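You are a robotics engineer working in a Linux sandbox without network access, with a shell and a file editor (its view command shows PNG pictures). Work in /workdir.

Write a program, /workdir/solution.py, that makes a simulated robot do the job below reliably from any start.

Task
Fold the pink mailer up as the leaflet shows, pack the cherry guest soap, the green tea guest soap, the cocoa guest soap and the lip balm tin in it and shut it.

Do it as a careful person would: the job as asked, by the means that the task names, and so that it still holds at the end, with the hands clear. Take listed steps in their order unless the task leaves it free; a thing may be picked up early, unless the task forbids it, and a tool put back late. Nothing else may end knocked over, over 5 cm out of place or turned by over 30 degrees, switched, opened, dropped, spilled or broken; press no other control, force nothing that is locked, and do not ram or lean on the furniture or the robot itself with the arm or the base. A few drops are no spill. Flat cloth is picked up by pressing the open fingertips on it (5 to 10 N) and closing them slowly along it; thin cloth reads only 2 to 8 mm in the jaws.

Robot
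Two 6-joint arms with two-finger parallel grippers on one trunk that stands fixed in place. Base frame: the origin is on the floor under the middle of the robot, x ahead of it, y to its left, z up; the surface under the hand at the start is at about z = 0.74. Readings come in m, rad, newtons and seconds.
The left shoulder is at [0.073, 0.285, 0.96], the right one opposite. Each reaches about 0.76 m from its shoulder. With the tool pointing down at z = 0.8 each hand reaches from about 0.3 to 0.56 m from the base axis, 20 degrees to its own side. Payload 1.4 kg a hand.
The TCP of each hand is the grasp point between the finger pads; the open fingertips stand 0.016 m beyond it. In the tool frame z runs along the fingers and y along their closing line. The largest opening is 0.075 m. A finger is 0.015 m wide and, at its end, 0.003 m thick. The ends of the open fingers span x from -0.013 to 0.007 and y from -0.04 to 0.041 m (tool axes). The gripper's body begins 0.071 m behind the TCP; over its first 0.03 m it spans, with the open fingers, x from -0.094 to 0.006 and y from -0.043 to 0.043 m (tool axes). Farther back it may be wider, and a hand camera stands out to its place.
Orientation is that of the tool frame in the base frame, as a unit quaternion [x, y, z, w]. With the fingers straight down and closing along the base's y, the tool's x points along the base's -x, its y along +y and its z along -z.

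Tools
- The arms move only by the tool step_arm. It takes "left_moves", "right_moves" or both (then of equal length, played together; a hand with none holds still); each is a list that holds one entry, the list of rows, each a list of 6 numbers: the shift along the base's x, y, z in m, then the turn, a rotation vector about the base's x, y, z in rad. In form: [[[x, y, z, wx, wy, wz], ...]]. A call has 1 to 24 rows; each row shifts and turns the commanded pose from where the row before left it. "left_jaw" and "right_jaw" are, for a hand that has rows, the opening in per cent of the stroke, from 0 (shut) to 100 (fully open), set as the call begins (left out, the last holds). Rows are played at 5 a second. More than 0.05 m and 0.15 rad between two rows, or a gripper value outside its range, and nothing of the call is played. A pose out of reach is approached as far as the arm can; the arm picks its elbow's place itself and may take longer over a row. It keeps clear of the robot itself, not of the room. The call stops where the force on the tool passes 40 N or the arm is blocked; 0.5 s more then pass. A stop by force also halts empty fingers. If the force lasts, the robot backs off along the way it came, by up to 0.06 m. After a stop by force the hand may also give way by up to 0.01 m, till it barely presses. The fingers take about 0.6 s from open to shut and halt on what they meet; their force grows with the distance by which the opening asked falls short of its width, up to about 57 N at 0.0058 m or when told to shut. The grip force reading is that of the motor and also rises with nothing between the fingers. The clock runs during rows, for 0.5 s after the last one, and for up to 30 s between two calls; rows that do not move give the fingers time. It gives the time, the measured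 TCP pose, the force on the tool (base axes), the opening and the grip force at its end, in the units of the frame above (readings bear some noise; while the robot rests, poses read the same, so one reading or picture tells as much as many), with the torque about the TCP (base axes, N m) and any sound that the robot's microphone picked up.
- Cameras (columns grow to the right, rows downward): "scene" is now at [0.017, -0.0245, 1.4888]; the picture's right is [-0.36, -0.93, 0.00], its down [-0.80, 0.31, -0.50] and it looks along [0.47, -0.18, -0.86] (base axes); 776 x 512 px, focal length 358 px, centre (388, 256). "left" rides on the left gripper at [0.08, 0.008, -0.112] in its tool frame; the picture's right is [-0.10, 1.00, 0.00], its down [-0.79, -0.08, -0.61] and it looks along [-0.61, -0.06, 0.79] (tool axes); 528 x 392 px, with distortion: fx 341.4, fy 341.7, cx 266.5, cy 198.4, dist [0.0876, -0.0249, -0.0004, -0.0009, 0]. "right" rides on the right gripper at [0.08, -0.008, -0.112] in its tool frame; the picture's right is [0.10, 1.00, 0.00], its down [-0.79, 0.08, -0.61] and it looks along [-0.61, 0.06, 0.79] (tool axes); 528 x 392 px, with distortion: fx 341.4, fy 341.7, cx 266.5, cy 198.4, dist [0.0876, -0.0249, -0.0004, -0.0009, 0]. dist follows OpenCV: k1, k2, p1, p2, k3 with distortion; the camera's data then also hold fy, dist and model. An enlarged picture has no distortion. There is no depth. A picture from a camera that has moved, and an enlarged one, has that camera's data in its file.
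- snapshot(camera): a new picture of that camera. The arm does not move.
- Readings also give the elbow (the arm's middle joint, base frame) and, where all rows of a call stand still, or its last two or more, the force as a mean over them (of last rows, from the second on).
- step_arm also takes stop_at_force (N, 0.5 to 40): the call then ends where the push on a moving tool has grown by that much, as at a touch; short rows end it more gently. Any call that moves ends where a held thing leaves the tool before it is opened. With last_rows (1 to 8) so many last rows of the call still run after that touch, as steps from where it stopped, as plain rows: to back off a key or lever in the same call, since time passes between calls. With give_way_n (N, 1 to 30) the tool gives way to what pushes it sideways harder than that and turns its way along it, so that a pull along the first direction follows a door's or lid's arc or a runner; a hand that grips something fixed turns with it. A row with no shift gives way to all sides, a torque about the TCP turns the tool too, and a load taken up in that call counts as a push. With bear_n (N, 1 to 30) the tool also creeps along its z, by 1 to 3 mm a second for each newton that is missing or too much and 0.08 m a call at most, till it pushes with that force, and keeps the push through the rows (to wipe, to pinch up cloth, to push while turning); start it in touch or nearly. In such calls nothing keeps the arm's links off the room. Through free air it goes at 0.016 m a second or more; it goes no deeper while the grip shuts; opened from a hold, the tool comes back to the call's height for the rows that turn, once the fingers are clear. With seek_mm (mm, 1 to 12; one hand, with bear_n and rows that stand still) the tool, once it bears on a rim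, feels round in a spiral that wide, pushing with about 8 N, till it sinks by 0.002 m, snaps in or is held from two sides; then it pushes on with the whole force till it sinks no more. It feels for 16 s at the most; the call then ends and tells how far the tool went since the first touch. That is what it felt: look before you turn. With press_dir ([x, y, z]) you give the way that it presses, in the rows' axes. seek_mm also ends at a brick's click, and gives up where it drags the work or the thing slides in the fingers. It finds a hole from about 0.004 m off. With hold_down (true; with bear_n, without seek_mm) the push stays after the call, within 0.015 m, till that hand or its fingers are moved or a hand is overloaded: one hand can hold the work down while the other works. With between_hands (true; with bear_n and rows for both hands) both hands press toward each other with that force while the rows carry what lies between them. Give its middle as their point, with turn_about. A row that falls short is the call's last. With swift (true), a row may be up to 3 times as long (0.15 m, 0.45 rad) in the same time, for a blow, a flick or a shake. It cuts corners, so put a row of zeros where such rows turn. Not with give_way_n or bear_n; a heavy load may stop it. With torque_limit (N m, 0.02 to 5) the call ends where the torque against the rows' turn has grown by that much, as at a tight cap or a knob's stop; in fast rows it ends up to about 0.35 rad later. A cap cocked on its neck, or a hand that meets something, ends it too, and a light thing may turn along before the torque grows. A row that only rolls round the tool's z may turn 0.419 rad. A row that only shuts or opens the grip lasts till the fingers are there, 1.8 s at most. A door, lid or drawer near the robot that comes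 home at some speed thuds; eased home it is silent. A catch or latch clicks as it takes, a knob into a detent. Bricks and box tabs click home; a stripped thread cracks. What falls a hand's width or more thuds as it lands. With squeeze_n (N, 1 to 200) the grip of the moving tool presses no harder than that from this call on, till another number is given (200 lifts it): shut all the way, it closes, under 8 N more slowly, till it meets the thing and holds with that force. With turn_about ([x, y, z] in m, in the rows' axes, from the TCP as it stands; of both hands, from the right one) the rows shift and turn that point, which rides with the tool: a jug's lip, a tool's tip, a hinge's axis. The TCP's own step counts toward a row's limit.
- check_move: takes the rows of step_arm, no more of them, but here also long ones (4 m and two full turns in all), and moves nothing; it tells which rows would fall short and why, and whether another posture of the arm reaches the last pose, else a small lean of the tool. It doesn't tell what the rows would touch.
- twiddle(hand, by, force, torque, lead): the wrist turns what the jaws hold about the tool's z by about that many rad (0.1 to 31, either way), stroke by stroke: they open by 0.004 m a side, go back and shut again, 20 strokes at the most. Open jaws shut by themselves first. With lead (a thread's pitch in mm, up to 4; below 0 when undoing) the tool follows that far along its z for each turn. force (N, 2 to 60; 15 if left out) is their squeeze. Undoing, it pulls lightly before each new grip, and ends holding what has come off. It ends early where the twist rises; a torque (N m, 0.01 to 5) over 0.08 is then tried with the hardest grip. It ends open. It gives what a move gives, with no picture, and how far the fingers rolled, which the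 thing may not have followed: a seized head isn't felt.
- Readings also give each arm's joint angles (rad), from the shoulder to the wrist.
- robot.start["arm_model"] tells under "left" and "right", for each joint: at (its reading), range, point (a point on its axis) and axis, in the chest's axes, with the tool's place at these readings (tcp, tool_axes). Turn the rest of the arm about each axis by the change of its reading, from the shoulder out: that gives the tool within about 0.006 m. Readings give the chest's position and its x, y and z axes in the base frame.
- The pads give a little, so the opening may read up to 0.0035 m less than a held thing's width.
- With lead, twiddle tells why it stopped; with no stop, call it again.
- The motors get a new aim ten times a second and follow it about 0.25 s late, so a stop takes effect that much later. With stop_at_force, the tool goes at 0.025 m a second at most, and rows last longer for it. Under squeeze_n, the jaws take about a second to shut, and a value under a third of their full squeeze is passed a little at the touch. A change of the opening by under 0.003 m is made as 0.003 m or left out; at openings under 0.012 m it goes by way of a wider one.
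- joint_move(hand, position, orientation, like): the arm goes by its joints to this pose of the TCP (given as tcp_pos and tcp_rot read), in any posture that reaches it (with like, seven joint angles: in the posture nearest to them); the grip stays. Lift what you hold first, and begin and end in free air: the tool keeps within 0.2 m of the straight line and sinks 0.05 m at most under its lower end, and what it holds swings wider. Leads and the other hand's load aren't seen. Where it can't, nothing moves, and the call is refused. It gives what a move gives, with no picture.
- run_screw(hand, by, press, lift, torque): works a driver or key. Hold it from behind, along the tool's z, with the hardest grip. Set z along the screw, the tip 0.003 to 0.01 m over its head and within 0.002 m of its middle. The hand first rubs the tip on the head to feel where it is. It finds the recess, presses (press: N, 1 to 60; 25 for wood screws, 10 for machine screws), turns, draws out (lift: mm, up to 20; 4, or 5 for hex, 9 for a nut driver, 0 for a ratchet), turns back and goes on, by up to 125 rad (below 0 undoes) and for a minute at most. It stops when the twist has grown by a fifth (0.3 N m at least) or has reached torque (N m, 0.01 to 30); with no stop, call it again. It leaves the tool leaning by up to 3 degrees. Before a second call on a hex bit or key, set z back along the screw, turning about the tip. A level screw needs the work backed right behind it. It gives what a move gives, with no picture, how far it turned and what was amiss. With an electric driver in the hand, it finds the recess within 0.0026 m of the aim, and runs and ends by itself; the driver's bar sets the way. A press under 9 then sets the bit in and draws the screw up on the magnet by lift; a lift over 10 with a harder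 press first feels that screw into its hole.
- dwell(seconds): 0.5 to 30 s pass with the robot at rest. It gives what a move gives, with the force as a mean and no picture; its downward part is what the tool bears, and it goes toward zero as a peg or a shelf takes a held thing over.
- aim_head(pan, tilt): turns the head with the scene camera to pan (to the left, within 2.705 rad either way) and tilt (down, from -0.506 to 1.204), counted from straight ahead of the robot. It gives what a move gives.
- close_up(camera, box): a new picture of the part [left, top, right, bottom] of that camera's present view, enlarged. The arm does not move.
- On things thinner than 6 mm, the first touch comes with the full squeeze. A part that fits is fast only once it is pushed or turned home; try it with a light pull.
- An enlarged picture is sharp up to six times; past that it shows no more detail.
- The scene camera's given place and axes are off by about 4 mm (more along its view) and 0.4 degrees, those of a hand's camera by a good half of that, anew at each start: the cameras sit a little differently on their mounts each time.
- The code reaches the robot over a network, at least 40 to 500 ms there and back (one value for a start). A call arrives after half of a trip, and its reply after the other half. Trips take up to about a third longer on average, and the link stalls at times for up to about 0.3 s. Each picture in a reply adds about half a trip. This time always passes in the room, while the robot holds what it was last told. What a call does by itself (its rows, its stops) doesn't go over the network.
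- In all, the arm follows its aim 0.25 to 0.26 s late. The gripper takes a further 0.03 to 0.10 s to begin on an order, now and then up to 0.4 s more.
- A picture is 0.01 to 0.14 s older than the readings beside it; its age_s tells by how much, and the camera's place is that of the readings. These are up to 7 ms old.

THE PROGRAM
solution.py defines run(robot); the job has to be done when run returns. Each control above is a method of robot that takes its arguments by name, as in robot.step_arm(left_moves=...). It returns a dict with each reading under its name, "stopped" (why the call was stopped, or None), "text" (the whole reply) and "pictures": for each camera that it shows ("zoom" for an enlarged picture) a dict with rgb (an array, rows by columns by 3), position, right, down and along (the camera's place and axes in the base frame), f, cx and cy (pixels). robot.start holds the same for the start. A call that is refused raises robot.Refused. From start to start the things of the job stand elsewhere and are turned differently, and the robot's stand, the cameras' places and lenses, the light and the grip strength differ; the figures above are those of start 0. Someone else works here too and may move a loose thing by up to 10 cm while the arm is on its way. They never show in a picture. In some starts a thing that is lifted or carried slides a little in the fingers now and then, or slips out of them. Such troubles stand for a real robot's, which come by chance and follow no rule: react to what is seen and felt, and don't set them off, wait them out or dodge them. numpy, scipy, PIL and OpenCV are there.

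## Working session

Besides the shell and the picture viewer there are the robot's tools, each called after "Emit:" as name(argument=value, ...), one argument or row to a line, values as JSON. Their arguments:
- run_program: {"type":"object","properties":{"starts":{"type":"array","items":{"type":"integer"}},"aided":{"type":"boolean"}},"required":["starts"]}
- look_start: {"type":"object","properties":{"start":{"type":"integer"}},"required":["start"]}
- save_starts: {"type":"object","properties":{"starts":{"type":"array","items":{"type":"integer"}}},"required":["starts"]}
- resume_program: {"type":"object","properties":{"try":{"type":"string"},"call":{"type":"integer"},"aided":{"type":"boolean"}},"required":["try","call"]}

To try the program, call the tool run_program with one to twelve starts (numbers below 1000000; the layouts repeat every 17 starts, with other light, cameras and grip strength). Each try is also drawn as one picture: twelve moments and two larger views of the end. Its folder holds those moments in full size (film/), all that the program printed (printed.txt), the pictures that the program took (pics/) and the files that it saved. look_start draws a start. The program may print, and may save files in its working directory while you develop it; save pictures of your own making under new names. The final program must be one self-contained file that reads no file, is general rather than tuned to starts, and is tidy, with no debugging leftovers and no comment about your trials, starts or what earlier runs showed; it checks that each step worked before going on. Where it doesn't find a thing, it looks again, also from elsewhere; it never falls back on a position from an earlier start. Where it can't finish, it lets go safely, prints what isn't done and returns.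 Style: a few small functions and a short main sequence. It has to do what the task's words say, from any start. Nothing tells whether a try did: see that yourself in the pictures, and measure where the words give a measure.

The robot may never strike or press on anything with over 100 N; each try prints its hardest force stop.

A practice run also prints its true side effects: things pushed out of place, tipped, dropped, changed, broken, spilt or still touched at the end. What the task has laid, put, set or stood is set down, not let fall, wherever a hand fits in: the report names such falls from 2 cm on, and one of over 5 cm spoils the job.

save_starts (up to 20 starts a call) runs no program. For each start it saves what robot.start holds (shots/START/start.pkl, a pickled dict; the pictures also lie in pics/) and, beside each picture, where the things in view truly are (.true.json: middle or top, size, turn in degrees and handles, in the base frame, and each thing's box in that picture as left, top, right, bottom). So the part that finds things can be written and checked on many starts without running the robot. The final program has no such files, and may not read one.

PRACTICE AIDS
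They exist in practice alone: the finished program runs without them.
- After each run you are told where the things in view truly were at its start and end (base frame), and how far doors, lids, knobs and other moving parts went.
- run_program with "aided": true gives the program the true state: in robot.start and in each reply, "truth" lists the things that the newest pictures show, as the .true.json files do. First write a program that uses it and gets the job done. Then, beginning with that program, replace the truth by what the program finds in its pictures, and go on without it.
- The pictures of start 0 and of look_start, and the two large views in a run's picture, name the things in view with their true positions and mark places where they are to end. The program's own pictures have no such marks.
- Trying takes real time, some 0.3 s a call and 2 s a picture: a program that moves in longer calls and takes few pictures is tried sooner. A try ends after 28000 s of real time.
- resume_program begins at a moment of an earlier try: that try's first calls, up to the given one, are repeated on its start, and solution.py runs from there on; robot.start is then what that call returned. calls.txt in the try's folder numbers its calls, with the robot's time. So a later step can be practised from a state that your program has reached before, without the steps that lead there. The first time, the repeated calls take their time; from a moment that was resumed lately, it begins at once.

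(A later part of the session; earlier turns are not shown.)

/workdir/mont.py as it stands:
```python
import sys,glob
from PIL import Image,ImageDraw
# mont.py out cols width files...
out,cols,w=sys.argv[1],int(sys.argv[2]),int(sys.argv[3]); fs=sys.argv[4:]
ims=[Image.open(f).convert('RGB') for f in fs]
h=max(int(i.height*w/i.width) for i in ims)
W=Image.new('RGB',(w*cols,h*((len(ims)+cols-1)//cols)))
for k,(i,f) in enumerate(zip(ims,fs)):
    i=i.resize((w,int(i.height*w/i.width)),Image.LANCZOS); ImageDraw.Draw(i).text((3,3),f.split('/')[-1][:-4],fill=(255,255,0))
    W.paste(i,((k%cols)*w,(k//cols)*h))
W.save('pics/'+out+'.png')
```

```bash
cd /workdir; for s in 0 2 5 3 8 13; do echo "#### $s"; awk '/=== .* roll_over/{c++; p=(c<=2)} /RETRY|=== .* (hold_box|set_box)/{if(p)print; p=0} p' runs/141_start$s/log.txt | grep -v 'let_go\|STOPPED' | sed 's/fold_side\///' | cut -c1-120 | awk -v s=$s '(s==0||s==2||s==5){ if(/RETRY/){print; exit} } {print}'; done
```

```text
#### 0
=== 201 roll_over left t=292 real=686
202 roll_over l[15 127 102]P[-1 -2 2] lfe=91 lt=15 li=12 lo=90
203 roll_over l[15 112 89]P[-0 -1 -1] lt=48
204 roll_over l[17 103 75]P[-1 0 -1] lt=72
205 roll_over l[13 96 56]P[-0 1 -1] lfe=89 lt=98 li=14 lo=88
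206 roll_over l[29 91 45]P[1 1 -3] li=22
207 roll_over l[42 87 40]P[2 1 -3]w66.0/0 li=26
208 roll_over l[43 91 32]P[1 2 -2]w56.1/0 li=39 lbe=91
209 roll_over l[44 93 27]P[1 2 -2]w44.2/1 li=49
210 roll_over l[44 94 23]P[1 2 -2]w33.3/1 li=57
211 roll_over l[45 101 25]P[1 0 -3]w8.9/24 lt=70 li=110 lo=90 M[381 -199 0 0]
=== 211 lock left t=304 real=717
212 lock/press l[43 100 23]P[1 1 -5]w8.6/24 
213 lock/press l[42 101 21]P[1 2 -7]w8.6/24 lt=71 li=109
214 lock/press l[41 104 19]P[1 3 -9]w8.9/25 
215 lock/press l[41 105 18]P[1 3 -8]w8.9/25 lt=74 li=106
216 lock/press l[44 101 23]P[0 1 -5]w8.9/25 lt=78 li=102
RETRY Trouble: the tabs of the left wall do not click in. attempt fold_box fold_side lock require
#### 2
=== 221 roll_over left t=355 real=787
222 roll_over l[13 129 98]P[-2 -1 3] lt=14 lo=90 li=11
223 roll_over l[13 114 85]P[-1 -1 1] lt=50 li=13
224 roll_over l[13 105 74]P[-2 1 1] lt=74 li=11
225 roll_over l[10 97 56]P[-2 2 1] lt=98 lo=88 li=12
226 roll_over l[31 91 47]P[2 1 -5] li=20
227 roll_over l[44 88 40]P[2 2 -3]w66.1/1 li=26
228 roll_over l[44 93 33]P[0 2 -2]w56.3/1 li=40
229 roll_over l[43 94 24]P[-1 2 -1]w44.2/0 li=53
230 roll_over l[42 94 23]P[-0 2 -2]w33.3/1 li=59
231 roll_over l[43 100 24]P[1 -0 -3]w9.0/25 lt=77 lo=90 li=104
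=== 231 lock left t=370 real=827
232 lock/press l[41 99 23]P[-1 2 -4]w9.0/25 
233 lock/press l[41 101 21]P[-1 2 -8]w9.0/25 
234 lock/press l[40 101 20]P[1 2 -12]w9.0/26 
   LAG 0.19
235 lock/press l[39 103 19]P[1 3 -11]w9.0/26 lt=78 li=102
   LAG 0.18
236 lock/press l[43 100 23]P[1 0 -9]w9.0/25 
RETRY Trouble: the tabs of the left wall do not click in. attempt fold_box fold_side lock require
#### 5
=== 233 roll_over left t=300 real=702
234 roll_over l[12 127 102]P[0 -2 0] lt=16 li=12
235 roll_over l[13 112 88]P[0 -1 -2] lt=50 lfe=92
236 roll_over l[16 103 80]P[-1 0 -2] lt=64 li=15 lfe=94
237 roll_over l[12 93 56]P[-1 1 -2] lt=68 li=46
238 roll_over l[25 93 41]P[2 1 -4] lt=65 li=64 lfe=92
239 roll_over l[39 90 35]P[2 2 -2]w65.9/0 lo=88 lt=63 li=72 lfe=89
240 roll_over l[43 93 31]P[2 2 -1]w56.0/1 lt=61 li=81
241 roll_over l[46 91 30]P[1 2 -1]w44.2/1 lt=60 li=87
242 roll_over l[46 91 28]P[1 2 -3]w33.3/0 lt=58 li=94
243 roll_over l[46 101 26]P[1 -0 -4]w10.2/17 lo=90 li=120
=== 243 lock left t=313 real=736
244 lock/press l[44 100 25]P[1 1 -5]w9.0/10 lt=62 li=117
245 lock/press l[43 101 23]P[1 2 -8]w9.0/11 lt=65 li=115
246 lock/press l[41 103 20]P[1 2 -11]w9.0/11 lt=68 li=112
247 lock/press l[42 104 20]P[2 2 -11]w9.3/12 lt=73 li=108
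248 lock/press l[46 102 25]P[0 1 -6]w9.3/12 lt=77 li=103
RETRY Trouble: the tabs of the left wall do not click in. attempt fold_box fold_side lock require
#### 3
=== 218 roll_over left t=312 real=732
219 roll_over l[13 125 102]P[1 -2 0] li=12 lfe=90 lt=16 lo=90
220 roll_over l[13 110 88]P[1 -1 -2] li=17 lt=45
221 roll_over l[17 101 78]P[-0 -0 -2] lfe=93 lt=63
222 roll_over l[14 95 57]P[-1 1 -2] li=41 lt=69
223 roll_over l[26 92 40]P[2 1 -4] li=58 lt=70 lo=89
224 roll_over l[40 88 37]P[3 1 -3]w66.1/1 li=62 lfe=89
225 roll_over l[43 92 31]P[2 2 -2]w56.3/1 li=73 lt=68
226 roll_over l[43 94 28]P[2 1 -2]w44.4/0 li=83
227 roll_over l[44 92 26]P[2 1 -3]w33.4/1 li=89 lt=65
228 roll_over l[46 101 24]P[2 -0 -4]w9.2/9 li=114 lo=90 M[417 -152 -3 0]
=== 228 lock left t=326 real=769
229 lock/press l[44 100 22]P[2 1 -6]w9.0/10 
230 lock/press l[44 101 22]P[2 1 -9]w9.2/9 li=111 lt=69
231 lock/press l[43 103 20]P[3 2 -12]w9.3/10 li=105 lt=75
232 lock/press l[44 104 19]P[2 2 -12]w9.5/11 li=100 lt=80 [click, click]
233 lock/press l[49 98 26]P[0 0 0]w15.4/0 li=89 lt=90 M[419 -153 -3 0] STOP stopped in row 5 (left hand): the arm was bl
234 lock/press l[47 100 21]P[1 1 -10]w15.3/0 
235 lock/press l[50 98 26]P[0 0 0]w15.4/0  STOP stopped in row 8 (left hand): the arm was blocked; the commanded pose is
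236 lock/press l[47 99 21]P[1 1 -9]w15.3/0 
237 lock/press l[47 100 21]P[1 1 -11]w15.3/0 
238 lock l[49 97 24]P[-0 0 -1]w15.3/0 
239 clamp_side l[49 99 24]P[-1 0 -0]w8.9/50 
240 keep_hold/press_down l[46 99 21]P[1 0 -10]w8.9/50 
=== 243 hold_box left t=362 real=878
=== 261 roll_over right t=382 real=937
262 roll_over r[9 129 96]P[4 -2 -3] ro=90 rt=16 ri=12
263 roll_over r[10 111 82]P[1 -1 -2] rt=57
264 roll_over r[10 100 70]P[-2 0 1] rt=79
265 roll_over r[5 91 52]P[0 1 -1] rt=98
266 roll_over r[23 90 39]P[3 2 -3] ri=25
267 roll_over r[41 89 37]P[2 2 -2]w66.0/1 ri=28
268 roll_over r[44 92 32]P[1 2 -1]w56.1/1 ri=39
269 roll_over r[44 94 29]P[1 2 -1]w44.2/0 ro=89 ri=48
270 roll_over r[45 94 25]P[-0 2 -0]w33.3/0 ri=56
271 roll_over r[46 97 26]P[-2 2 1]w14.9/30 ro=90 rt=72 ri=99
RETRY Trouble: the right wall does not close. attempt fold_box fold_side roll_over require
#### 8
=== 242 roll_over left t=326 real=743
243 roll_over l[14 130 100]P[-1 -2 1] lt=14 li=11
244 roll_over l[14 114 86]P[-1 -1 -1] lt=51
245 roll_over l[13 103 74]P[-0 -0 -2] lt=74
246 roll_over l[10 96 56]P[-0 1 -1] lt=96 li=14
247 roll_over l[31 89 44]P[2 1 -4] li=22
248 roll_over l[41 89 39]P[2 2 -3]w66.1/0 li=28
249 roll_over l[42 95 30]P[2 1 -2]w56.2/0 li=44
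250 roll_over l[44 93 26]P[1 1 -2]w44.1/0 li=50
251 roll_over l[44 92 25]P[1 1 -2]w33.4/1 li=56
252 roll_over l[46 101 26]P[1 -0 -2]w9.1/11 lt=75 li=105 M[365 -105 -4 0]
=== 252 lock left t=339 real=778
253 lock/press l[45 100 24]P[-0 1 -5]w9.1/12 
254 lock/press l[44 102 21]P[1 2 -9]w9.1/11 lt=80 li=100
255 lock/press l[42 103 19]P[1 2 -12]w9.1/11  [click, click]
256 lock/press l[40 101 16]P[1 2 -14]w15.2/0 lt=91 li=88
   LAG 0.19
257 lock l[47 100 24]P[0 -0 -1]w15.2/0 
258 clamp_side l[47 101 24]P[1 -0 -1]w8.7/52 
259 keep_hold/press_down l[43 100 21]P[1 1 -9]w8.7/52 
=== 262 hold_box left t=357 real=831
=== 280 roll_over right t=376 real=890
281 roll_over r[16 126 101]P[1 -2 -1] ri=12 rt=15 ro=90
282 roll_over r[15 111 88]P[1 -1 -2] rt=47
283 roll_over r[11 104 73]P[-1 -0 -0] rt=74
284 roll_over r[12 96 59]P[-1 0 -1] rt=96 ro=87
285 roll_over r[29 91 44]P[3 0 -6] ri=21 rt=98
286 roll_over r[43 88 40]P[2 2 -2]w65.7/1 ri=25
287 roll_over r[43 94 32]P[-0 2 -1]w56.2/0 ri=41
288 roll_over r[43 93 26]P[-1 2 -0]w44.1/0 ri=50
289 roll_over r[42 93 23]P[-1 2 -0]w33.1/0 ri=57 ro=89
290 roll_over r[44 100 24]P[1 -0 -2]w9.1/8 ri=109 rt=72
=== 290 lock right t=389 real=925
291 lock/press r[43 99 22]P[-0 1 -5]w9.1/8 ri=106 rt=74
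292 lock/press r[42 101 21]P[-2 1 -7]w9.1/9 ri=102 rt=78
293 lock/press r[41 102 19]P[-2 2 -9]w9.1/9 ri=100 rt=80 [click, click]
   LAG 0.19
294 lock/press r[37 101 15]P[-1 1 -11]w15.2/0 ri=88 rt=91
   LAG 0.20
295 lock r[45 100 22]P[-4 0 5]w15.2/0 
296 clamp_side r[45 100 22]P[-3 0 4]w8.7/52 
297 keep_hold/press_down r[43 101 20]P[-1 0 -8]w8.7/52 
=== 300 set_box right t=406 real=979
#### 13
=== 218 roll_over left t=299 real=684
219 roll_over l[12 125 100]P[0 -2 1] lo=90 lt=19 li=12
220 roll_over l[13 110 86]P[0 -1 -2] lt=51 li=15
221 roll_over l[14 101 74]P[-0 0 -2] lt=72
222 roll_over l[12 94 56]P[0 1 -2] lt=94
223 roll_over l[32 92 46]P[1 1 -3] li=24
224 roll_over l[43 86 41]P[2 1 -3]w66.1/1 li=28
225 roll_over l[43 93 32]P[1 1 -3]w56.2/0 li=44 lbe=92
226 roll_over l[42 95 24]P[1 1 -3]w44.2/0 lo=89 li=56
227 roll_over l[41 95 20]P[1 1 -3]w33.3/1 li=63 lbe=90
228 roll_over l[43 101 22]P[2 -0 -3]w9.0/20 lt=70 li=110
=== 228 lock left t=311 real=716
229 lock/press l[41 101 21]P[1 1 -4]w8.8/21 lt=72 li=108
230 lock/press l[41 102 20]P[2 1 -8]w9.0/21 lt=79 li=101
231 lock/press l[39 103 18]P[2 2 -10]w9.0/22 lt=82 li=99 [click, click]
232 lock/press l[40 103 18]P[2 1 -15]w15.0/0 lt=91 li=88
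233 lock l[44 99 22]P[1 -0 -1]w15.0/0 
234 clamp_side l[44 100 23]P[1 -0 -2]w8.8/52 
235 keep_hold/press_down l[43 102 21]P[0 0 -9]w8.8/52 
=== 238 hold_box left t=329 real=769
=== 256 roll_over right t=347 real=822
257 roll_over r[16 127 103]P[7 -2 -9] ri=12 rt=14 ro=90
258 roll_over r[17 112 89]P[4 -1 -7] ri=13 rt=46
259 roll_over r[14 101 76]P[1 -0 -4] rt=70
260 roll_over r[10 92 56]P[1 1 -3] ri=12 rt=96 ro=89
261 roll_over r[27 89 42]P[1 1 -3] ri=23 rt=98
262 roll_over r[43 91 39]P[0 2 -0]w65.8/1 ri=29
263 roll_over r[45 93 34]P[-0 2 -0]w55.8/1 ri=40
264 roll_over r[45 93 28]P[-1 2 -0]w44.0/1 ri=50
265 roll_over r[44 93 25]P[-1 2 -2]w33.1/0 ri=56
266 roll_over r[45 100 26]P[0 0 -2]w9.3/5 ri=108 rt=72
=== 266 lock right t=359 real=854
267 lock/press r[45 100 24]P[-1 1 -5]w9.4/6 ri=100 rt=81 [click, click]
268 lock/press r[37 103 17]P[-1 1 -13]w15.4/0 ri=89 rt=90
   LAG 0.21
269 lock r[46 100 27]P[-1 1 0]w15.4/0 
270 clamp_side r[46 100 27]P[-1 1 0]w8.6/52 
271 keep_hold/press_down r[45 101 26]P[-0 0 -9]w8.6/52 
=== 274 set_box right t=373 real=897
```

```bash
cd /workdir; grep -n 'click' runs/141_start0/log.txt | cut -c1-100; awk '/=== 29[0-9] lock|=== 3[0-9][0-9] lock/{p=1} /RETRY/{p=0} p' runs/141_start0/log.txt | cut -c1-100;  for s in 5 3; do echo "#### $s"; awk '/=== .* hold_box left/{p=1} p' runs/141_start$s/log.txt | grep -v 'let_go\|STOPPED' | sed 's/fold_side\///' | cut -c1-170 | head -$((s==5?62:22)); done; ls runs/141_start5/*.png runs/141_start3/*.png
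```

```text
155:RETRY Trouble: the tabs of the left wall do not click in. attempt fold_box fold_side lock requir
190:255 fold_side/roll_over l[44 101 22]P[0 -1 -1]w8.9/34  [click, click]
197:RETRY Trouble: the tabs of the left wall do not click in. attempt fold_box fold_side lock requir
239:RETRY Trouble: the tabs of the left wall do not click in. attempt fold_box fold_side lock requir
281:RETRY Trouble: the tabs of the left wall do not click in. attempt fold_box fold_side lock requir
290:    require("click" in rig.heard, f"the tabs of the {hand.name} wall do not click in")
294:<run_path>.Trouble: the tabs of the left wall do not click in
=== 299 lock left t=422 real=1047
300 lock/press l[44 101 22]P[-0 1 -4]w8.9/33 
301 lock/press l[44 102 20]P[0 2 -7]w8.9/32 
302 lock/press l[43 105 17]P[1 3 -9]w8.9/32 
303 lock/press l[43 105 17]P[1 3 -8]w8.9/33 
304 lock/press l[44 101 22]P[-0 1 -5]w8.9/32 
=== 342 lock left t=479 real=1212
343 lock/press l[41 101 19]P[0 1 -3]w8.6/34 
344 lock/press l[40 101 18]P[1 2 -6]w8.9/34 
345 lock/press l[39 104 15]P[1 3 -7]w8.9/34 
346 lock/press l[39 104 15]P[2 3 -7]w8.6/34 
347 lock/press l[41 101 20]P[-0 1 -2]w8.9/34 lt=85 li=95
#### 5
=== 121 hold_box left t=145 real=249
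   place r [372 -127 -28] -> [402 -82 -46] 1.0 [15 115 49 99] [19 100 43 99] rim 51
122 hold_box/shift l[-64 112 26]P[-4 2 1]w2.2/53  M[404 -85 -46 0]
123 hold_box/press_down l[-87 35 23]P[-4 1 -7]w2.2/53 
   LAG 0.17
126 track  419/0.81 moved [-4 -5 -1] err [-0.2  0.4  0.3] B28(28) 
   sweep r 70>-120 70>-120 60>-140 60>-140 60>-140 50>-160 50>-160 40>180 50>-160 60>-140 [16 156 14 5 99]
127 arrive/travel r[225 144 112]P[1 0 0] L=0
   LAG 0.17
129 track  271/0.85 moved [1 -1 -0] err [ 0.6 -0.8  0.1]  
130 stand_walls/raise_back_wall l[-87 52 80]P[-5 1 3]w2.2/53 lo=6 lt=5 F=25 M[410 -83 -45 21]
131 stand_walls/raise_back_wall r[187 77 74]P[1 -2 -0] 
132 stand_walls/raise_back_wall l[-89 44 25]P[4 -2 -8]w2.2/54 lo=1 lt=1 B=36 rw=3 F=45 M[411 -79 -45 0]
=== 132 raise_front_wall left t=158 real=287
133 raise_back_wall/raise_front_wall l[-62 43 35]P[-2 0 -3]w2.2/52 F=89 M[414 -84 -45 0]
134 raise_back_wall/raise_front_wall l[-60 43 36]P[-0 -0 -4]w2.2/53 
135 raise_back_wall/press_down l[-61 44 34]P[-0 -0 -12]w2.2/53 
137 track  231/0.95 moved [9 1 1] err [-0.1 -1.1  0.1] B38(37) 
138 stand_walls/raise_back_wall r[153 84 83]P[-1 -0 -0] B=45 L=2
139 stand_walls/raise_back_wall r[125 84 93]P[-2 -1 -0] B=57
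140 stand_walls/raise_back_wall r[90 79 101]P[-2 -1 -0] B=68 L=3 F=95 M[413 -84 -45 6]
141 stand_walls/raise_back_wall r[54 73 94]P[-5 -2 -2] B=83 L=-1 ro=2 F=104 M[412 -82 -45 15]
142 stand_walls/raise_back_wall r[28 66 77]P[-6 -1 -2] B=112 L=-8 F=81 M[412 -83 -45 11]
143 stand_walls/raise_back_wall r[12 57 54]P[-6 -0 -4] B=137 L=-0 rbe=-4 F=58 M[411 -82 -45 8]
144 stand_walls/raise_back_wall r[12 57 54]P[-6 -0 -3] 
145 stand_walls/raise_back_wall r[104 99 107]P[1 0 0] B=77 rbe=-1 F=50 M[412 -83 -45 0]
149 track  458/0.84 moved [-1 2 0] err [ 1.  -0.3  0.3] B77(77) 
=== 149 raise_front_wall left t=182 real=363
150 stand_walls/raise_front_wall l[-65 39 36]P[-2 1 -2]w2.2/52 F=90
151 stand_walls/raise_front_wall l[-63 38 36]P[-0 0 -3]w2.2/53 
=== 151 hold_box left t=185 real=373
   place r [407 -85 -45] -> [377 -145 -3] 3.0 [15 66 11 99] [25 116 65 99] rim 35
153 hold_box/shift l[-50 -67 36]P[-1 -2 -1]w2.2/53 B=70 ro=-0 F=88 M[394 -135 -3 0]
154 hold_box/press_down l[-56 46 34]P[-2 -1 -10]w2.2/52 
157 track  461/0.84 moved [12 8 -0] err [ 1.1 -0.4 -0.1] B70(70) 
=== 157 fold_ear right t=193 real=404
   sweep r 30>-80 30>-80 30>-80 30>-80 30>-80 30>-80 30>-80 30>-80 30>-100 30>-100 30>-100 30>-100 [33 76 32 10 38]
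160 track  285/0.83 moved [-1 -1 -0] err [-0.  -1.8 -0.2]  
161 fold_ear/push_round r[-46 64 18]P[-0 -0 -0] rfe=162
162 fold_ear/push_round r[-47 64 18]P[-0 -0 -0] 
163 fold_ear/push_round r[-39 144 84]P[-0 1 1] rfe=92
=== 163 fold_ear right t=208 real=452
   sweep r 30>-100 30>-100 30>-100 30>-100 30>-100 40>-80 40>-80 40>-80 40>-80 40>-80 40>-80 40>-80 [23 156 29 10 54]
167 track  338/0.79 moved [1 1 0] err [ 0.9 -0.4  0.2] rfe87(92) 
168 fold_ear/push_round r[56 65 32]P[2 -1 -1] B=62 rbe=157
169 fold_ear/push_round r[56 65 32]P[1 -1 -1] 
170 fold_ear/push_round r[31 147 85]P[-0 2 1] rbe=90
=== 170 prop_walls right t=223 real=494
174 track  283/0.73 moved [-0 0 0] err [ 0.7 -0.   0.2] rfe87(92) 
175 stand_walls/prop_walls r[42 98 33]P[-1 0 2]w49.6/0 
176 stand_walls/prop_walls r[39 100 22]P[-2 0 3]w49.6/0 
177 stand_walls/prop_walls r[36 101 17]P[0 0 -7]w49.6/0 
178 stand_walls/prop_walls r[36 104 16]P[-0 -0 -7]w5.4/4 rbe=86
179 prop_walls/withdraw l[-66 36 36]P[0 -0 -1]w2.2/53 
180 prop_walls/withdraw l[-66 36 36]P[0 -0 -1]w30.4/0 
181 prop_walls/withdraw l[-65 55 81]P[-0 1 1]w30.4/0 
184 track  334/0.80 moved [0 -1 -0] err [ 0.7 -1.1  0. ] B62(62) 
   sweep l 60>-80 60>-80 70>-100 50>-80 [14 266 81 5 99]
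188 track  307/0.82 moved [-0 -1 -0] err [ 0.2 -2.2 -0.3]  
189 prop_walls/stand_lid l[83 96 141]P[-3 1 1] B=84 lw=2 L=2
191 track  267/0.71 moved [-1 1 0] err [ 0.7 -1.6 -0.1] B83(84) 
192 prop_walls/stand_lid l[72 94 145]P[-1 -1 -0] B=88
#### 3
=== 105 hold_box left t=144 real=242
   place r [411 -177 -9] -> [381 -177 -33] 1.3 [13 138 20 99] [33 51 43 99] rim 31
106 hold_box/shift l[-87 70 25]P[-1 -1 -2]w2.4/50  M[387 -175 -30 0]
107 hold_box/press_down l[-86 46 22]P[-1 -1 -8]w2.4/50 
110 track  377/0.71 moved [7 4 3] err [-1.2  1.6  0.1] B27(28) 
   sweep r 80>-80 70>-100 70>-100 70>-100 50>-120 40>-140 40>-140 40>-140 30>-140 40>-120 [10 129 16 4 99]
111 arrive/travel r[171 162 92]P[4 -3 0] L=0
113 track  244/0.79 moved [1 -2 -1] err [-0.6 -0.9  0.4]  
114 stand_walls/raise_back_wall l[-86 53 79]P[-8 3 6]w2.2/50 lt=4 F=25 lo=7 M[388 -175 -30 21]
115 stand_walls/raise_back_wall r[192 80 75]P[-1 -0 -1] 
116 stand_walls/raise_back_wall l[-86 50 25]P[4 -2 -8]w2.2/50 lt=1 F=46 lo=1 B=39 rw=3 M[395 -168 -29 1]
=== 116 raise_front_wall left t=158 real=281
117 raise_back_wall/raise_front_wall l[-60 47 34]P[-2 0 -2]w2.4/50 F=89 B=42 L=2 M[397 -173 -28 0]
118 raise_back_wall/raise_front_wall l[-59 46 35]P[0 -1 -5]w2.4/50 
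119 raise_back_wall/press_down l[-59 47 33]P[-0 -1 -12]w2.4/50 
121 track  278/0.82 moved [12 2 3] err [ 0.4 -1.   0. ] B43(41) 
122 stand_walls/raise_back_wall r[167 94 69]P[-1 -3 -1] rw=5
123 stand_walls/raise_back_wall r[136 90 86]P[-2 -3 -1] B=54 rw=11 L=3 M[399 -172 -27 0]
124 stand_walls/raise_back_wall r[92 82 96]P[-3 -1 -0] F=92 B=75 rw=4 M[400 -170 -26 3]
125 stand_walls/raise_back_wall r[59 79 92]P[-4 -2 -2] F=90 B=97 L=1 M[400 -170 -26 0]
126 stand_walls/raise_back_wall r[24 69 78]P[-3 -1 -2] F=72 B=119 M[398 -170 -27 1]
127 stand_walls/raise_back_wall r[1 70 57]P[-4 -2 -6] F=50 rbe=-7 B=139 L=6 M[400 -173 -28 0]
runs/141_start3/f271s.png
runs/141_start3/f296s.png
runs/141_start3/f333s.png
runs/141_start3/f387s.png
runs/141_start3/film.png
runs/141_start3/ground.png
runs/141_start5/f248s.png
runs/141_start5/f326s.png
runs/141_start5/f367s.png
runs/141_start5/f407s.png
runs/141_start5/film.png
runs/141_start5/ground.png
```

```bash
cd /workdir; for s in 5 3; do echo "#### $s"; awk '/=== .* raise_flap right/{p=1} p' runs/141_start$s/log.txt | grep -v 'STOPPED' | sed 's/fold_side\///' | cut -c1-200 | head -$((s==5?34:32)); done; python3 mont.py m 2 760 runs/141_start3/f271s.png runs/141_start3/f296s.png runs/141_start5/f326s.png runs/141_start5/f367s.png
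```

```text
#### 5
=== 302 raise_flap right t=397 real=982
305 track  330/0.73 moved [0 -1 0] err [ 0.6 -1.1 -0.1] rfe90(82) 
306 raise_flap l[44 106 23]P[6 -4 -10]w8.6/53  M[398 -134 -5 10]
307 raise_flap r[-20 198 23]P[1 -1 1] ro=2
308 raise_flap/press_down l[42 102 20]P[1 0 -10]w8.6/53 ro=17 ri=8 rt=8 M[399 -137 -5 0]
309 raise_flap r[-20 171 24]P[2 -3 -0] ri=16 rt=23
310 raise_flap r[-17 155 31]P[3 -6 -0] ro=30 ri=10 rt=16 M[401 -135 -4 0]
311 raise_flap r[-12 132 41]P[4 -4 1] ro=54 ri=6 rt=9 rfe=85
312 raise_flap r[-2 106 46]P[3 -5 -1] ro=89 rfe=90
313 raise_flap r[11 108 96]P[-0 -0 0] ro=84
314 raise_flap r[10 148 96]P[1 -0 -1] ri=9 rt=13
316 track  227/0.75 moved [3 2 0] err [ 0.9  0.  -0.6] ro81(83) ri3(9) rt3(13) 
=== 316 roll_over right t=411 real=1026
317 roll_over r[8 126 94]P[1 -1 0] ro=90 ri=15 rt=23
318 roll_over r[9 112 81]P[0 -1 -1] ri=18 rt=55
319 roll_over r[9 104 71]P[-0 -0 -1] rt=74
320 roll_over r[7 94 54]P[-0 1 -1] ro=86 ri=21 rt=92
321 roll_over r[25 90 39]P[2 2 -3] ri=36 rt=89
322 roll_over r[41 90 36]P[-1 3 2]w66.2/0 ri=42
323 roll_over r[41 93 29]P[-2 2 4]w56.3/1 ro=88 ri=45 rt=96
324 roll_over r[42 93 27]P[-1 2 2]w44.5/1 ri=49 rt=98
325 roll_over r[44 92 25]P[1 2 -0]w33.6/1 ri=54
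326 roll_over r[45 98 25]P[-1 2 1]w16.3/32 ro=90 ri=96 rt=74
RETRY Trouble: the right wall does not close. attempt fold_box fold_side roll_over require
=== 326 TROUBLE t=422 real=1062
328 let_go/withdraw r[45 100 26]P[0 -0 -0]w8.6/35 ri=111 rt=69
329 let_go/withdraw r[45 97 25]P[-0 0 0]w39.7/0 B=87 ro=88 ri=86 rt=71
330 let_go/withdraw r[8 95 58]P[-12 3 12]w39.7/1 ro=82 ri=66 rt=59
331 park/travel r[42 115 115]P[-2 1 3]w39.7/0 ro=51 ri=57 rt=54
335 clear_hands/press_down l[42 103 21]P[1 0 -10]w8.6/53 
=== 335 take_stock t=433 real=1093
338 track  366/0.69 moved [1 1 1] err [1.2 0.9 0.1] lw-0(1) L-2(0) ro67(51) ri5(57) rt5(54) rbe89(89) rw3(1) rfe90(89) T4(-1) 
=== 338 hold_box left t=434 real=1098
   place r [397 -136 -5] -> [397 -136 -5] 0.4 [24 69 26 99] [56 112 18 99] rim 155
#### 3
=== 247 raise_flap right t=367 real=893
250 track  222/0.78 moved [0 -0 -0] err [ 0.5  0.1 -0.6] rfe87(82) 
251 raise_flap l[42 107 23]P[2 -2 -7]w8.7/50  M[420 -151 -3 12]
252 raise_flap r[-20 196 24]P[1 -1 0] 
253 raise_flap/press_down l[41 102 21]P[-1 1 -8]w8.7/50 ro=18 rt=8 ri=8 M[421 -154 -3 1]
254 raise_flap r[-21 171 24]P[1 -3 -0] ro=26 rt=12 ri=11
255 raise_flap r[-19 146 33]P[2 -2 1] ro=40 rt=8 ri=8
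256 raise_flap r[-8 135 46]P[4 -6 -2] rfe=85 ro=57 rt=-2 ri=-2
257 raise_flap r[-1 107 45]P[3 -5 -2] rfe=90 ro=90 rbe=90
258 raise_flap r[8 108 94]P[2 -0 -3] ro=88 rt=4 ri=3
259 raise_flap r[10 146 94]P[-2 1 3] rt=6 ri=6
261 track  201/0.78 moved [2 -0 1] err [ 1.2 -0.   0.1] ro88(90) 
=== 261 roll_over right t=382 real=937
262 roll_over r[9 129 96]P[4 -2 -3] ro=90 rt=16 ri=12
263 roll_over r[10 111 82]P[1 -1 -2] rt=57
264 roll_over r[10 100 70]P[-2 0 1] rt=79
265 roll_over r[5 91 52]P[0 1 -1] rt=98
266 roll_over r[23 90 39]P[3 2 -3] ri=25
267 roll_over r[41 89 37]P[2 2 -2]w66.0/1 ri=28
268 roll_over r[44 92 32]P[1 2 -1]w56.1/1 ri=39
269 roll_over r[44 94 29]P[1 2 -1]w44.2/0 ro=89 ri=48
270 roll_over r[45 94 25]P[-0 2 -0]w33.3/0 ri=56
271 roll_over r[46 97 26]P[-2 2 1]w14.9/30 ro=90 rt=72 ri=99
RETRY Trouble: the right wall does not close. attempt fold_box fold_side roll_over require
=== 271 TROUBLE t=394 real=972
273 let_go/withdraw r[46 99 26]P[1 -0 -1]w9.0/17 rt=70 ri=110
274 let_go/withdraw r[46 96 26]P[-1 0 1]w40.0/0 ro=88 rt=72 ri=85
275 let_go/withdraw r[7 94 59]P[-8 1 9]w40.0/0 ro=81 rt=59 ri=63
276 park/travel r[-0 108 69]P[-4 1 4]w40.0/0 rfe=87 ro=67 rt=58 ri=58
277 park/travel r[29 109 116]P[1 0 1]w40.0/0 ro=52
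281 clear_hands/press_down l[41 103 21]P[-0 0 -9]w8.7/50 
=== 281 take_stock t=407 real=1008
```

View /workdir/pics/m.png

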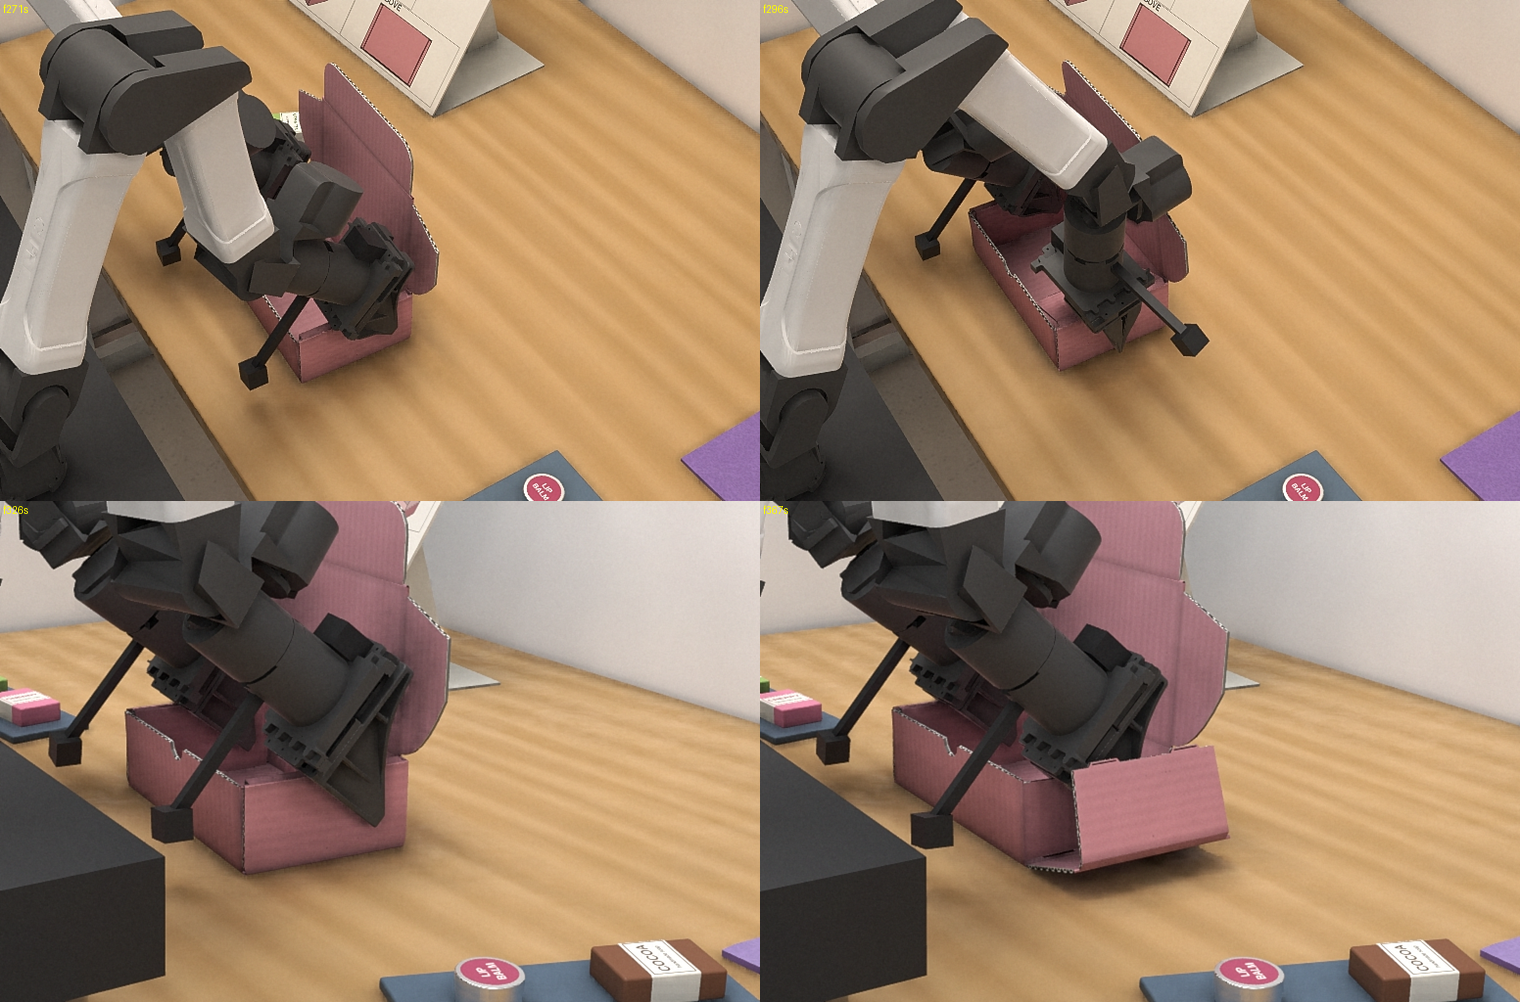

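```bash
cd /workdir; awk '/=== .* set_box/{p=1} /=== .* take_stock/{p=0} p' runs/141_start13/log.txt | grep -v 'STOPPED\|choose\|^=== .* pack\|LAG' | sed 's/pack_goods\///;s/close_box\///' | cut -c1-150
```

```text
=== 274 set_box right t=373 real=897
   place l [381 -172 -4] -> [321 -82 -4] 51.6 [-18 49 37 99] [14 14 22 99] rim 89
   place r [381 -172 -4] -> [381 -82 -16] 1.4 [15 53 22 99] [20 157 37 99] rim 75
275 park/travel l[-43 -4 119]P[-0 -0 0]w39.7/0 F=89
277 set_box/shift r[17 25 27]P[-2 -1 -1]w8.6/52 ro=90 B=89 M[367 -88 -16 0]
278 let_go/withdraw r[47 108 27]P[0 0 -1]w8.6/52 
279 let_go/withdraw r[46 109 27]P[-0 0 0]w39.7/0 
280 let_go/withdraw r[43 114 95]P[-4 1 4]w39.7/0 
284 track  274/0.90 moved [1 -9 -0] err [ 1.8 -0.2 -0. ] lo91(90) ro89(90) 
289 pack/pick l[-9 268 38]P[0 1 1]w69.8/0 
290 pack/pick l[-1 273 12]P[0 1 2]w69.8/0 
291 pack/pick l[0 275 11]P[-0 0 2]w41.8/11 
292 pack/pick l[-4 274 90]P[0 0 4]w41.8/11  cherr[435 175 836 192 1]
294 arrive/travel l[-33 179 100]P[-0 -0 3]w41.8/10  cherr[382 95 847 144 4]
295 arrive/travel l[22 50 101]P[1 -0 1]w41.8/10  cherr[402 -40 848 75 23]
297 track  247/0.87 moved [-1 -1 -0] err [ 1.1 -1.  -0.1]  
298 pack l[31 45 52]P[1 0 -1]w41.8/11  cherr[409 -49 798 75 24]
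299 pack l[28 47 22]P[1 0 -1]w41.8/10  cherr[406 -46 769 74 24]
300 pack l[24 49 13]P[1 0 -3]w41.8/11  cherr[404 -44 760 74 23]
301 pack l[28 49 15]P[1 -0 -3]w50.6/0  cherr[409 -46 752 74 0]
302 pack l[7 59 94]P[-2 -0 3]w50.7/0 
312 pack/pick r[-100 -226 38]P[0 0 2]w69.8/0 
313 pack/pick r[-90 -236 14]P[1 0 0]w69.8/0 
314 pack/pick r[-87 -239 14]P[0 0 0]w41.8/11  green[339 161 757 193 0]
315 pack/pick r[-88 -227 79]P[-1 2 8]w41.8/10  green[335 151 822 193 2]
316 arrive/travel r[-118 -238 112]P[-2 2 9]w41.8/10  green[312 168 855 202 2]
317 arrive/travel r[-22 -10 94]P[0 -0 0]w41.8/10  green[347 -81 841 255 2]
319 track  151/0.76 moved [-0 0 0] err [ 1.  -0.9 -0. ]  
320 pack r[-19 -13 50]P[0 -1 -3]w41.8/9  green[351 -80 797 255 1]
321 pack r[-20 -12 19]P[0 -1 -3]w41.8/10  green[350 -80 766 255 1]
322 pack r[-22 -9 6]P[0 -1 -4]w41.8/10  M[365 -88 -16 0] green[347 -82 753 255 1]
323 pack r[-22 -10 6]P[0 -1 -4]w50.9/0  M[362 -87 -17 0]
324 pack r[-22 7 98]P[-0 1 5]w50.9/0 
333 pack/pick r[178 408 38]P[1 -0 -1]w69.8/0 
334 pack/pick r[186 409 15]P[0 -0 -2]w69.8/0 
335 pack/pick r[188 408 14]P[0 -0 -1]w41.8/10 
336 pack/pick r[183 405 85]P[-0 0 2]w41.8/10  cocoa[428 -526 828 162 2]
337 arrive/travel r[143 319 163]P[1 0 -0]w41.8/10  cocoa[412 -434 905 185 21]
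338 arrive/travel r[-53 184 98]P[-1 -0 -1]w41.8/10  cocoa[265 -255 843 218 11]
339 arrive/travel r[22 50 103]P[1 -0 1]w41.8/10  cocoa[374 -148 847 254 17]
341 track  180/0.87 moved [-5 0 -1] err [ 0.6 -0.8 -0.4]  
342 pack r[30 45 53]P[-0 0 2]w41.8/10  cocoa[375 -146 796 254 18]
343 pack r[29 47 24]P[-1 0 5]w41.8/10  cocoa[375 -148 768 253 18]
344 pack r[24 48 15]P[-0 -0 -1]w41.8/10  cocoa[370 -147 759 253 18]
345 pack r[23 49 11]P[-0 -0 1]w50.6/0  cocoa[371 -148 752 254 0]
346 pack r[15 54 109]P[-1 -0 4]w50.7/0 
353 pack/pick r[102 402 42]P[0 -0 -2]w69.8/0 
354 pack/pick r[97 399 14]P[0 -0 -1]w69.8/0 
355 pack/pick r[96 398 12]P[0 -0 -1]w37.0/14 
356 pack/pick r[95 397 89]P[0 -0 2]w37.0/13  lip b[338 -497 834 162 1]
357 arrive/travel r[2 210 149]P[-0 -0 2]w37.0/14  lip b[306 -290 894 186 9]
358 arrive/travel r[-106 104 145]P[-1 -0 -1]w37.0/14  lip b[235 -157 890 200 15]
359 arrive/travel r[-25 59 97]P[0 -0 -1]w37.0/14  lip b[322 -138 842 196 1]
361 track  177/0.75 moved [0 0 -0] err [ 0.9 -0.5 -0.4]  
362 pack r[-20 55 45]P[0 0 -1]w37.0/14  lip b[328 -135 790 196 1]
363 pack r[-21 58 18]P[0 0 -2]w37.0/14  lip b[326 -137 764 196 0]
364 pack r[-23 60 6]P[0 0 -3]w37.0/14  lip b[324 -139 752 195 0]
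365 pack r[-23 60 4]P[-0 0 -2]w45.8/0  cherr[405 -47 752 73 0] green[343 -81 752 254 0]
366 pack r[-26 63 101]P[0 -0 3]w45.9/0  M[360 -87 -17 0]
380 track  227/0.79 moved [-1 -0 -0] err [ 1.5 -0.8 -0.8]  
381 hold_tuck/take l[64 -23 224]P[0 -1 -1]w44.6/0 
382 hold_tuck/take l[63 -23 223]P[0 -1 -1]w2.1/51 T=7 M[362 -88 -17 0]
383 hold_tuck l[63 -21 220]P[-0 -0 -8]w2.1/52 
=== 383 fold_wing right t=517 real=1105
   sweep r 50>-80 50>-80 50>-80 50>-80 50>-80 50>-80 50>-80 50>-80 50>-80 50>-80 50>-80 50>-80 [16 137 102 10 39]
386 track  248/0.87 moved [2 -0 0] err [ 1.3  0.1 -0.6]  
387 fold_wing/push_round r[46 61 129]P[3 -6 -2] rw=155
388 fold_wing/push_round r[46 61 129]P[3 -5 -2] 
389 fold_wing/push_round r[30 147 175]P[0 -1 0] rw=90
392 track  357/0.85 moved [0 1 0] err [ 1.3  0.7 -0.6] rw87(90) 
393 let_go/withdraw l[61 -23 223]P[0 -0 -1]w2.1/52 
394 let_go/withdraw l[59 -22 223]P[1 -1 -1]w40.2/0 T=1
395 let_go/withdraw l[58 26 235]P[-0 1 2]w40.2/0 
401 track  173/0.85 moved [-1 -0 -1] err [ 0.7  0.2 -1.2] T7(1) 
402 hold_tuck/take r[62 -23 228]P[0 -1 -3]w45.4/0 
403 hold_tuck/take r[61 -23 226]P[1 -1 -3]w2.1/53 T=8 M[364 -88 -18 0] cherr[409 -48 752 72 0] cocoa[376 -149 752 253 0]
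404 hold_tuck r[61 -21 226]P[0 0 -8]w2.1/52 T=5
=== 404 fold_wing left t=549 real=1177
   sweep l 70>-60 70>-60 70>-60 70>-60 70>-60 70>-60 70>-60 70>-60 70>-60 70>-60 70>-60 70>-60 [28 156 65 13 63]
407 track  174/0.88 moved [3 -1 0] err [ 1.3 -1.  -0.1]  
408 fold_wing/push_round l[42 56 129]P[2 -0 0] lw=164 T=3
409 fold_wing/push_round l[42 56 129]P[2 -0 0] 
410 fold_wing/push_round l[22 145 171]P[-2 2 0] lw=95
413 track  287/0.85 moved [-2 -1 0] err [-0.4 -1.8 -0.9] lw94(95) 
415 hold_tuck r[55 -22 226]P[0 -0 -9]w2.1/52 T=5
=== 415 fold_tuck right t=567 real=1232
416 fold_tuck r[21 -22 190]P[-1 1 -4]w2.1/51 T=86
417 fold_tuck r[21 -22 190]P[-1 1 -4]w2.1/52 
418 fold_tuck r[34 -27 213]P[-1 1 -1]w2.1/53 L=3 T=48 M[372 -86 -16 0] cherr[415 -44 752 73 0] green[353 -80 752 255 0] cocoa[384 -146 752 255 0] lip 
419 let_go/withdraw r[33 -27 213]P[0 0 -0]w2.1/52 
420 let_go/withdraw r[33 -26 212]P[0 0 -0]w40.2/0 L=1
421 let_go/withdraw r[-6 -8 240]P[-3 1 3]w40.2/0 
=== 421 shut_lid right t=579 real=1262
425 track  182/0.83 moved [9 3 1] err [ 1.  -0.7 -1. ]  
428 track  179/0.82 moved [0 -0 0] err [ 1.5 -0.8 -0.9]  
429 shut_lid r[52 1 230]P[1 0 -3]w43.0/0 
430 shut_lid r[48 0 207]P[1 0 -5]w49.9/0 L=6 T=69
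431 shut_lid r[41 -1 182]P[0 0 -4]w38.9/0 L=7 T=113
432 shut_lid r[32 -0 166]P[0 0 -6]w26.1/1 B=91 L=11 T=135
433 shut_lid r[21 -1 151]P[0 0 -5]w13.8/4 L=20 T=160
434 shut_lid r[1 -1 131]P[-0 0 -4]w13.8/4 L=36 T=162
435 shut_lid r[-11 -0 119]P[-2 -0 -1]w13.9/4 L=47
436 shut_lid r[-20 -1 110]P[-3 0 -2]w23.0/4 L=51 T=148
437 shut_lid r[-33 0 98]P[-2 0 -2]w29.8/3 L=61 T=135 M[368 -84 -16 0] lip b[330 -137 752 196 0]
438 shut_lid r[-42 0 82]P[-0 0 -3]w39.0/2 L=73 T=114
439 shut_lid r[-55 0 93]P[-2 -0 1]w60.2/0 L=66 T=103 M[366 -84 -16 0] cherr[410 -42 752 73 0] green[348 -78 752 255 0] cocoa[380 -145 752 255 0]
440 shut_lid r[-61 -1 80]P[-1 -0 -4]w60.2/0 L=76 T=100
441 shut_lid r[-64 -1 62]P[-1 -0 -5]w60.2/0 L=88 T=92
442 shut_lid r[-65 -0 57]P[-2 -0 -12]w60.3/1 L=91
443 shut_lid/withdraw r[-65 5 122]P[-1 -1 4]w60.2/0 L=55
444 view_from/travel r[-30 96 231]P[0 1 0]w60.0/0 L=51
446 track  254/0.70 moved [-6 2 0] err [ 1.2 -0.6 -0.5] lw90(95) L52(51) 
RETRY Trouble: the lid does not stay shut. attempt close_box shut_lid require
=== 446 TROUBLE t=603 real=1318
448 let_go/withdraw l[-207 393 194]P[-0 0 -0] 
449 let_go/withdraw l[-208 392 194]P[0 0 1]w40.0/0 
450 let_go/withdraw l[-212 389 245]P[1 1 5]w40.0/0 
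```

```bash
cd /workdir; awk '/=== .* fold_tuck/{p=1} /=== .* take_stock/{p=0} p' runs/141_start8/log.txt | grep -v 'STOPPED\|choose\|^=== .* pack\|LAG' | sed 's/pack_goods\///;s/close_box\///' | cut -c1-150; grep 'pack/\|pack_goods/' runs/141_start8/log.txt | grep 'coco\|cher\|gree\|lip\|M\[' | cut -c1-150;  python3 mont.py m 2 760 $(ls runs/141_start8/f[0-9]*.png | head -1) $(ls runs/141_start13/f[0-9]*.png | head -1)
```

```text
=== 437 fold_tuck right t=599 real=1332
438 fold_tuck r[12 -25 187]P[-1 0 -3]w2.3/52 T=84
439 fold_tuck r[12 -25 187]P[-1 0 -3]w2.3/52 
440 fold_tuck r[25 -30 212]P[-1 1 -1]w2.3/52 T=47 M[371 -60 -14 0] cherr[410 -17 752 256 0] green[353 -49 752 249 0] cocoa[382 -120 752 257 0] lip b[3
441 let_go/withdraw r[26 -30 212]P[-0 0 0]w2.3/52 
442 let_go/withdraw r[26 -30 212]P[-0 0 0]w40.3/0 L=1
443 let_go/withdraw r[-17 -17 237]P[-3 1 2]w40.3/0 
=== 443 shut_lid right t=611 real=1365
447 track  183/0.79 moved [10 3 1] err [ 0.9 -0.7 -0.5]  
450 track  180/0.81 moved [0 -0 -0] err [ 1.4 -0.8 -0.5]  
451 shut_lid r[54 -0 229]P[1 -0 -2]w42.9/0 
452 shut_lid r[51 -1 206]P[1 -0 -4]w50.2/0 L=5 T=68
453 shut_lid r[40 -1 185]P[1 -0 -5]w38.8/0 L=8 T=105
454 shut_lid r[31 -1 166]P[1 -0 -6]w25.8/1 L=11 T=132
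455 shut_lid r[22 -1 158]P[0 0 0]w11.8/4 L=20 T=158 STOP stopped in row 3 (right hand): the held thing left the tool; the commanded pose is now the me
456 shut_lid l[-173 384 188]P[0 0 4] r[20 -2 156]P[1 0 -7]w11.8/4 
457 shut_lid r[-5 -1 129]P[2 0 -5]w11.8/4 L=42 T=164
458 shut_lid r[-16 -2 115]P[1 -0 -2]w15.2/3 L=51 T=158
459 shut_lid r[-22 -2 110]P[-1 0 -3]w25.1/3 T=142
460 shut_lid r[-34 -1 97]P[-1 1 -4]w29.6/3 L=62 T=130 M[368 -59 -14 0]
461 shut_lid r[-43 -0 80]P[0 1 -3]w37.2/2 L=75 T=110
462 shut_lid r[-56 -0 92]P[-1 0 1]w60.4/0 L=66 T=103 M[361 -57 -14 0] cherr[402 -14 752 256 0] green[344 -46 752 249 0] cocoa[373 -118 752 257 0] lip 
463 shut_lid r[-62 -2 79]P[-1 0 -4]w60.4/0 L=75 T=101
464 shut_lid r[-64 -2 69]P[-0 -0 -10]w60.4/0 L=81 T=97
465 shut_lid r[-64 -1 68]P[-1 -0 -18]w60.8/1 
466 shut_lid/withdraw r[-64 3 129]P[-1 -0 6]w60.4/0 L=50 T=92
467 view_from/travel r[-16 100 229]P[-0 0 2]w60.4/0 L=47
469 track  237/0.74 moved [-11 3 0] err [ 1.2 -0.6 -0.1] L48(47) 
RETRY Trouble: the lid does not stay shut. attempt close_box shut_lid require
=== 469 TROUBLE t=639 real=1430
471 let_go/withdraw l[-158 385 189]P[-0 0 -0] 
472 let_go/withdraw l[-158 386 189]P[-0 0 -0]w39.9/0 
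473 let_go/withdraw l[-159 385 238]P[0 0 5]w39.9/0 
318 pack/pick l[-155 274 88]P[0 -0 6]w41.8/11  cherr[289 235 833 -18 1]
323 pack_goods/pack l[30 49 53]P[1 0 0]w41.8/10  cherr[410 -25 794 256 24]
324 pack_goods/pack l[27 51 25]P[1 0 -0]w41.8/10  cherr[407 -23 766 255 24]
325 pack_goods/pack l[25 52 18]P[1 0 -3]w41.8/11  cherr[406 -21 760 255 24]
326 pack_goods/pack l[24 54 14]P[1 0 -2]w50.5/0  cherr[407 -22 752 256 0]
336 pack/pick l[-57 269 88]P[0 -0 4]w41.8/10  green[381 206 832 -18 2]
342 pack_goods/pack l[-19 4 48]P[0 0 -1]w41.8/10  green[351 -55 792 256 7]
343 pack_goods/pack l[-20 5 19]P[1 0 -3]w41.8/10  green[351 -54 762 255 6]
344 pack_goods/pack l[-19 5 12]P[1 0 -6]w41.8/10  green[352 -54 755 255 7]
345 pack_goods/pack l[-17 5 11]P[1 0 -5]w50.5/0  M[364 -63 -14 0] green[350 -54 752 255 0]
346 pack_goods/pack l[-30 17 94]P[-1 -0 3]w50.5/0 L=-0 M[360 -61 -15 0] cherr[401 -19 752 256 0]
355 pack/pick r[132 367 88]P[-0 0 4]w41.8/10  cocoa[403 -455 835 157 0]
362 pack_goods/pack r[33 53 51]P[2 -1 -5]w41.8/10  cocoa[376 -117 799 255 18]
363 pack_goods/pack r[29 55 20]P[1 -1 -2]w41.8/10  cocoa[371 -118 768 255 18]
364 pack_goods/pack r[24 59 9]P[2 -1 -5]w41.8/10  green[343 -50 752 249 0] cocoa[367 -121 758 255 17]
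365 pack_goods/pack r[28 59 11]P[2 -2 -7]w50.5/0  cocoa[370 -121 752 256 0]
376 pack/pick r[38 353 91]P[0 -0 3]w36.5/14  lip b[305 -412 836 159 1]
382 pack_goods/pack r[-19 52 45]P[1 0 -3]w36.5/14  lip b[326 -108 790 174 1]
383 pack_goods/pack r[-20 56 16]P[0 0 -3]w36.5/14  lip b[325 -112 762 174 1]
384 pack_goods/pack r[-23 59 6]P[0 -0 -5]w36.5/14  lip b[321 -114 752 174 0]
386 pack_goods/pack r[-25 62 100]P[-0 -0 3]w45.6/0  M[358 -61 -16 0]
```

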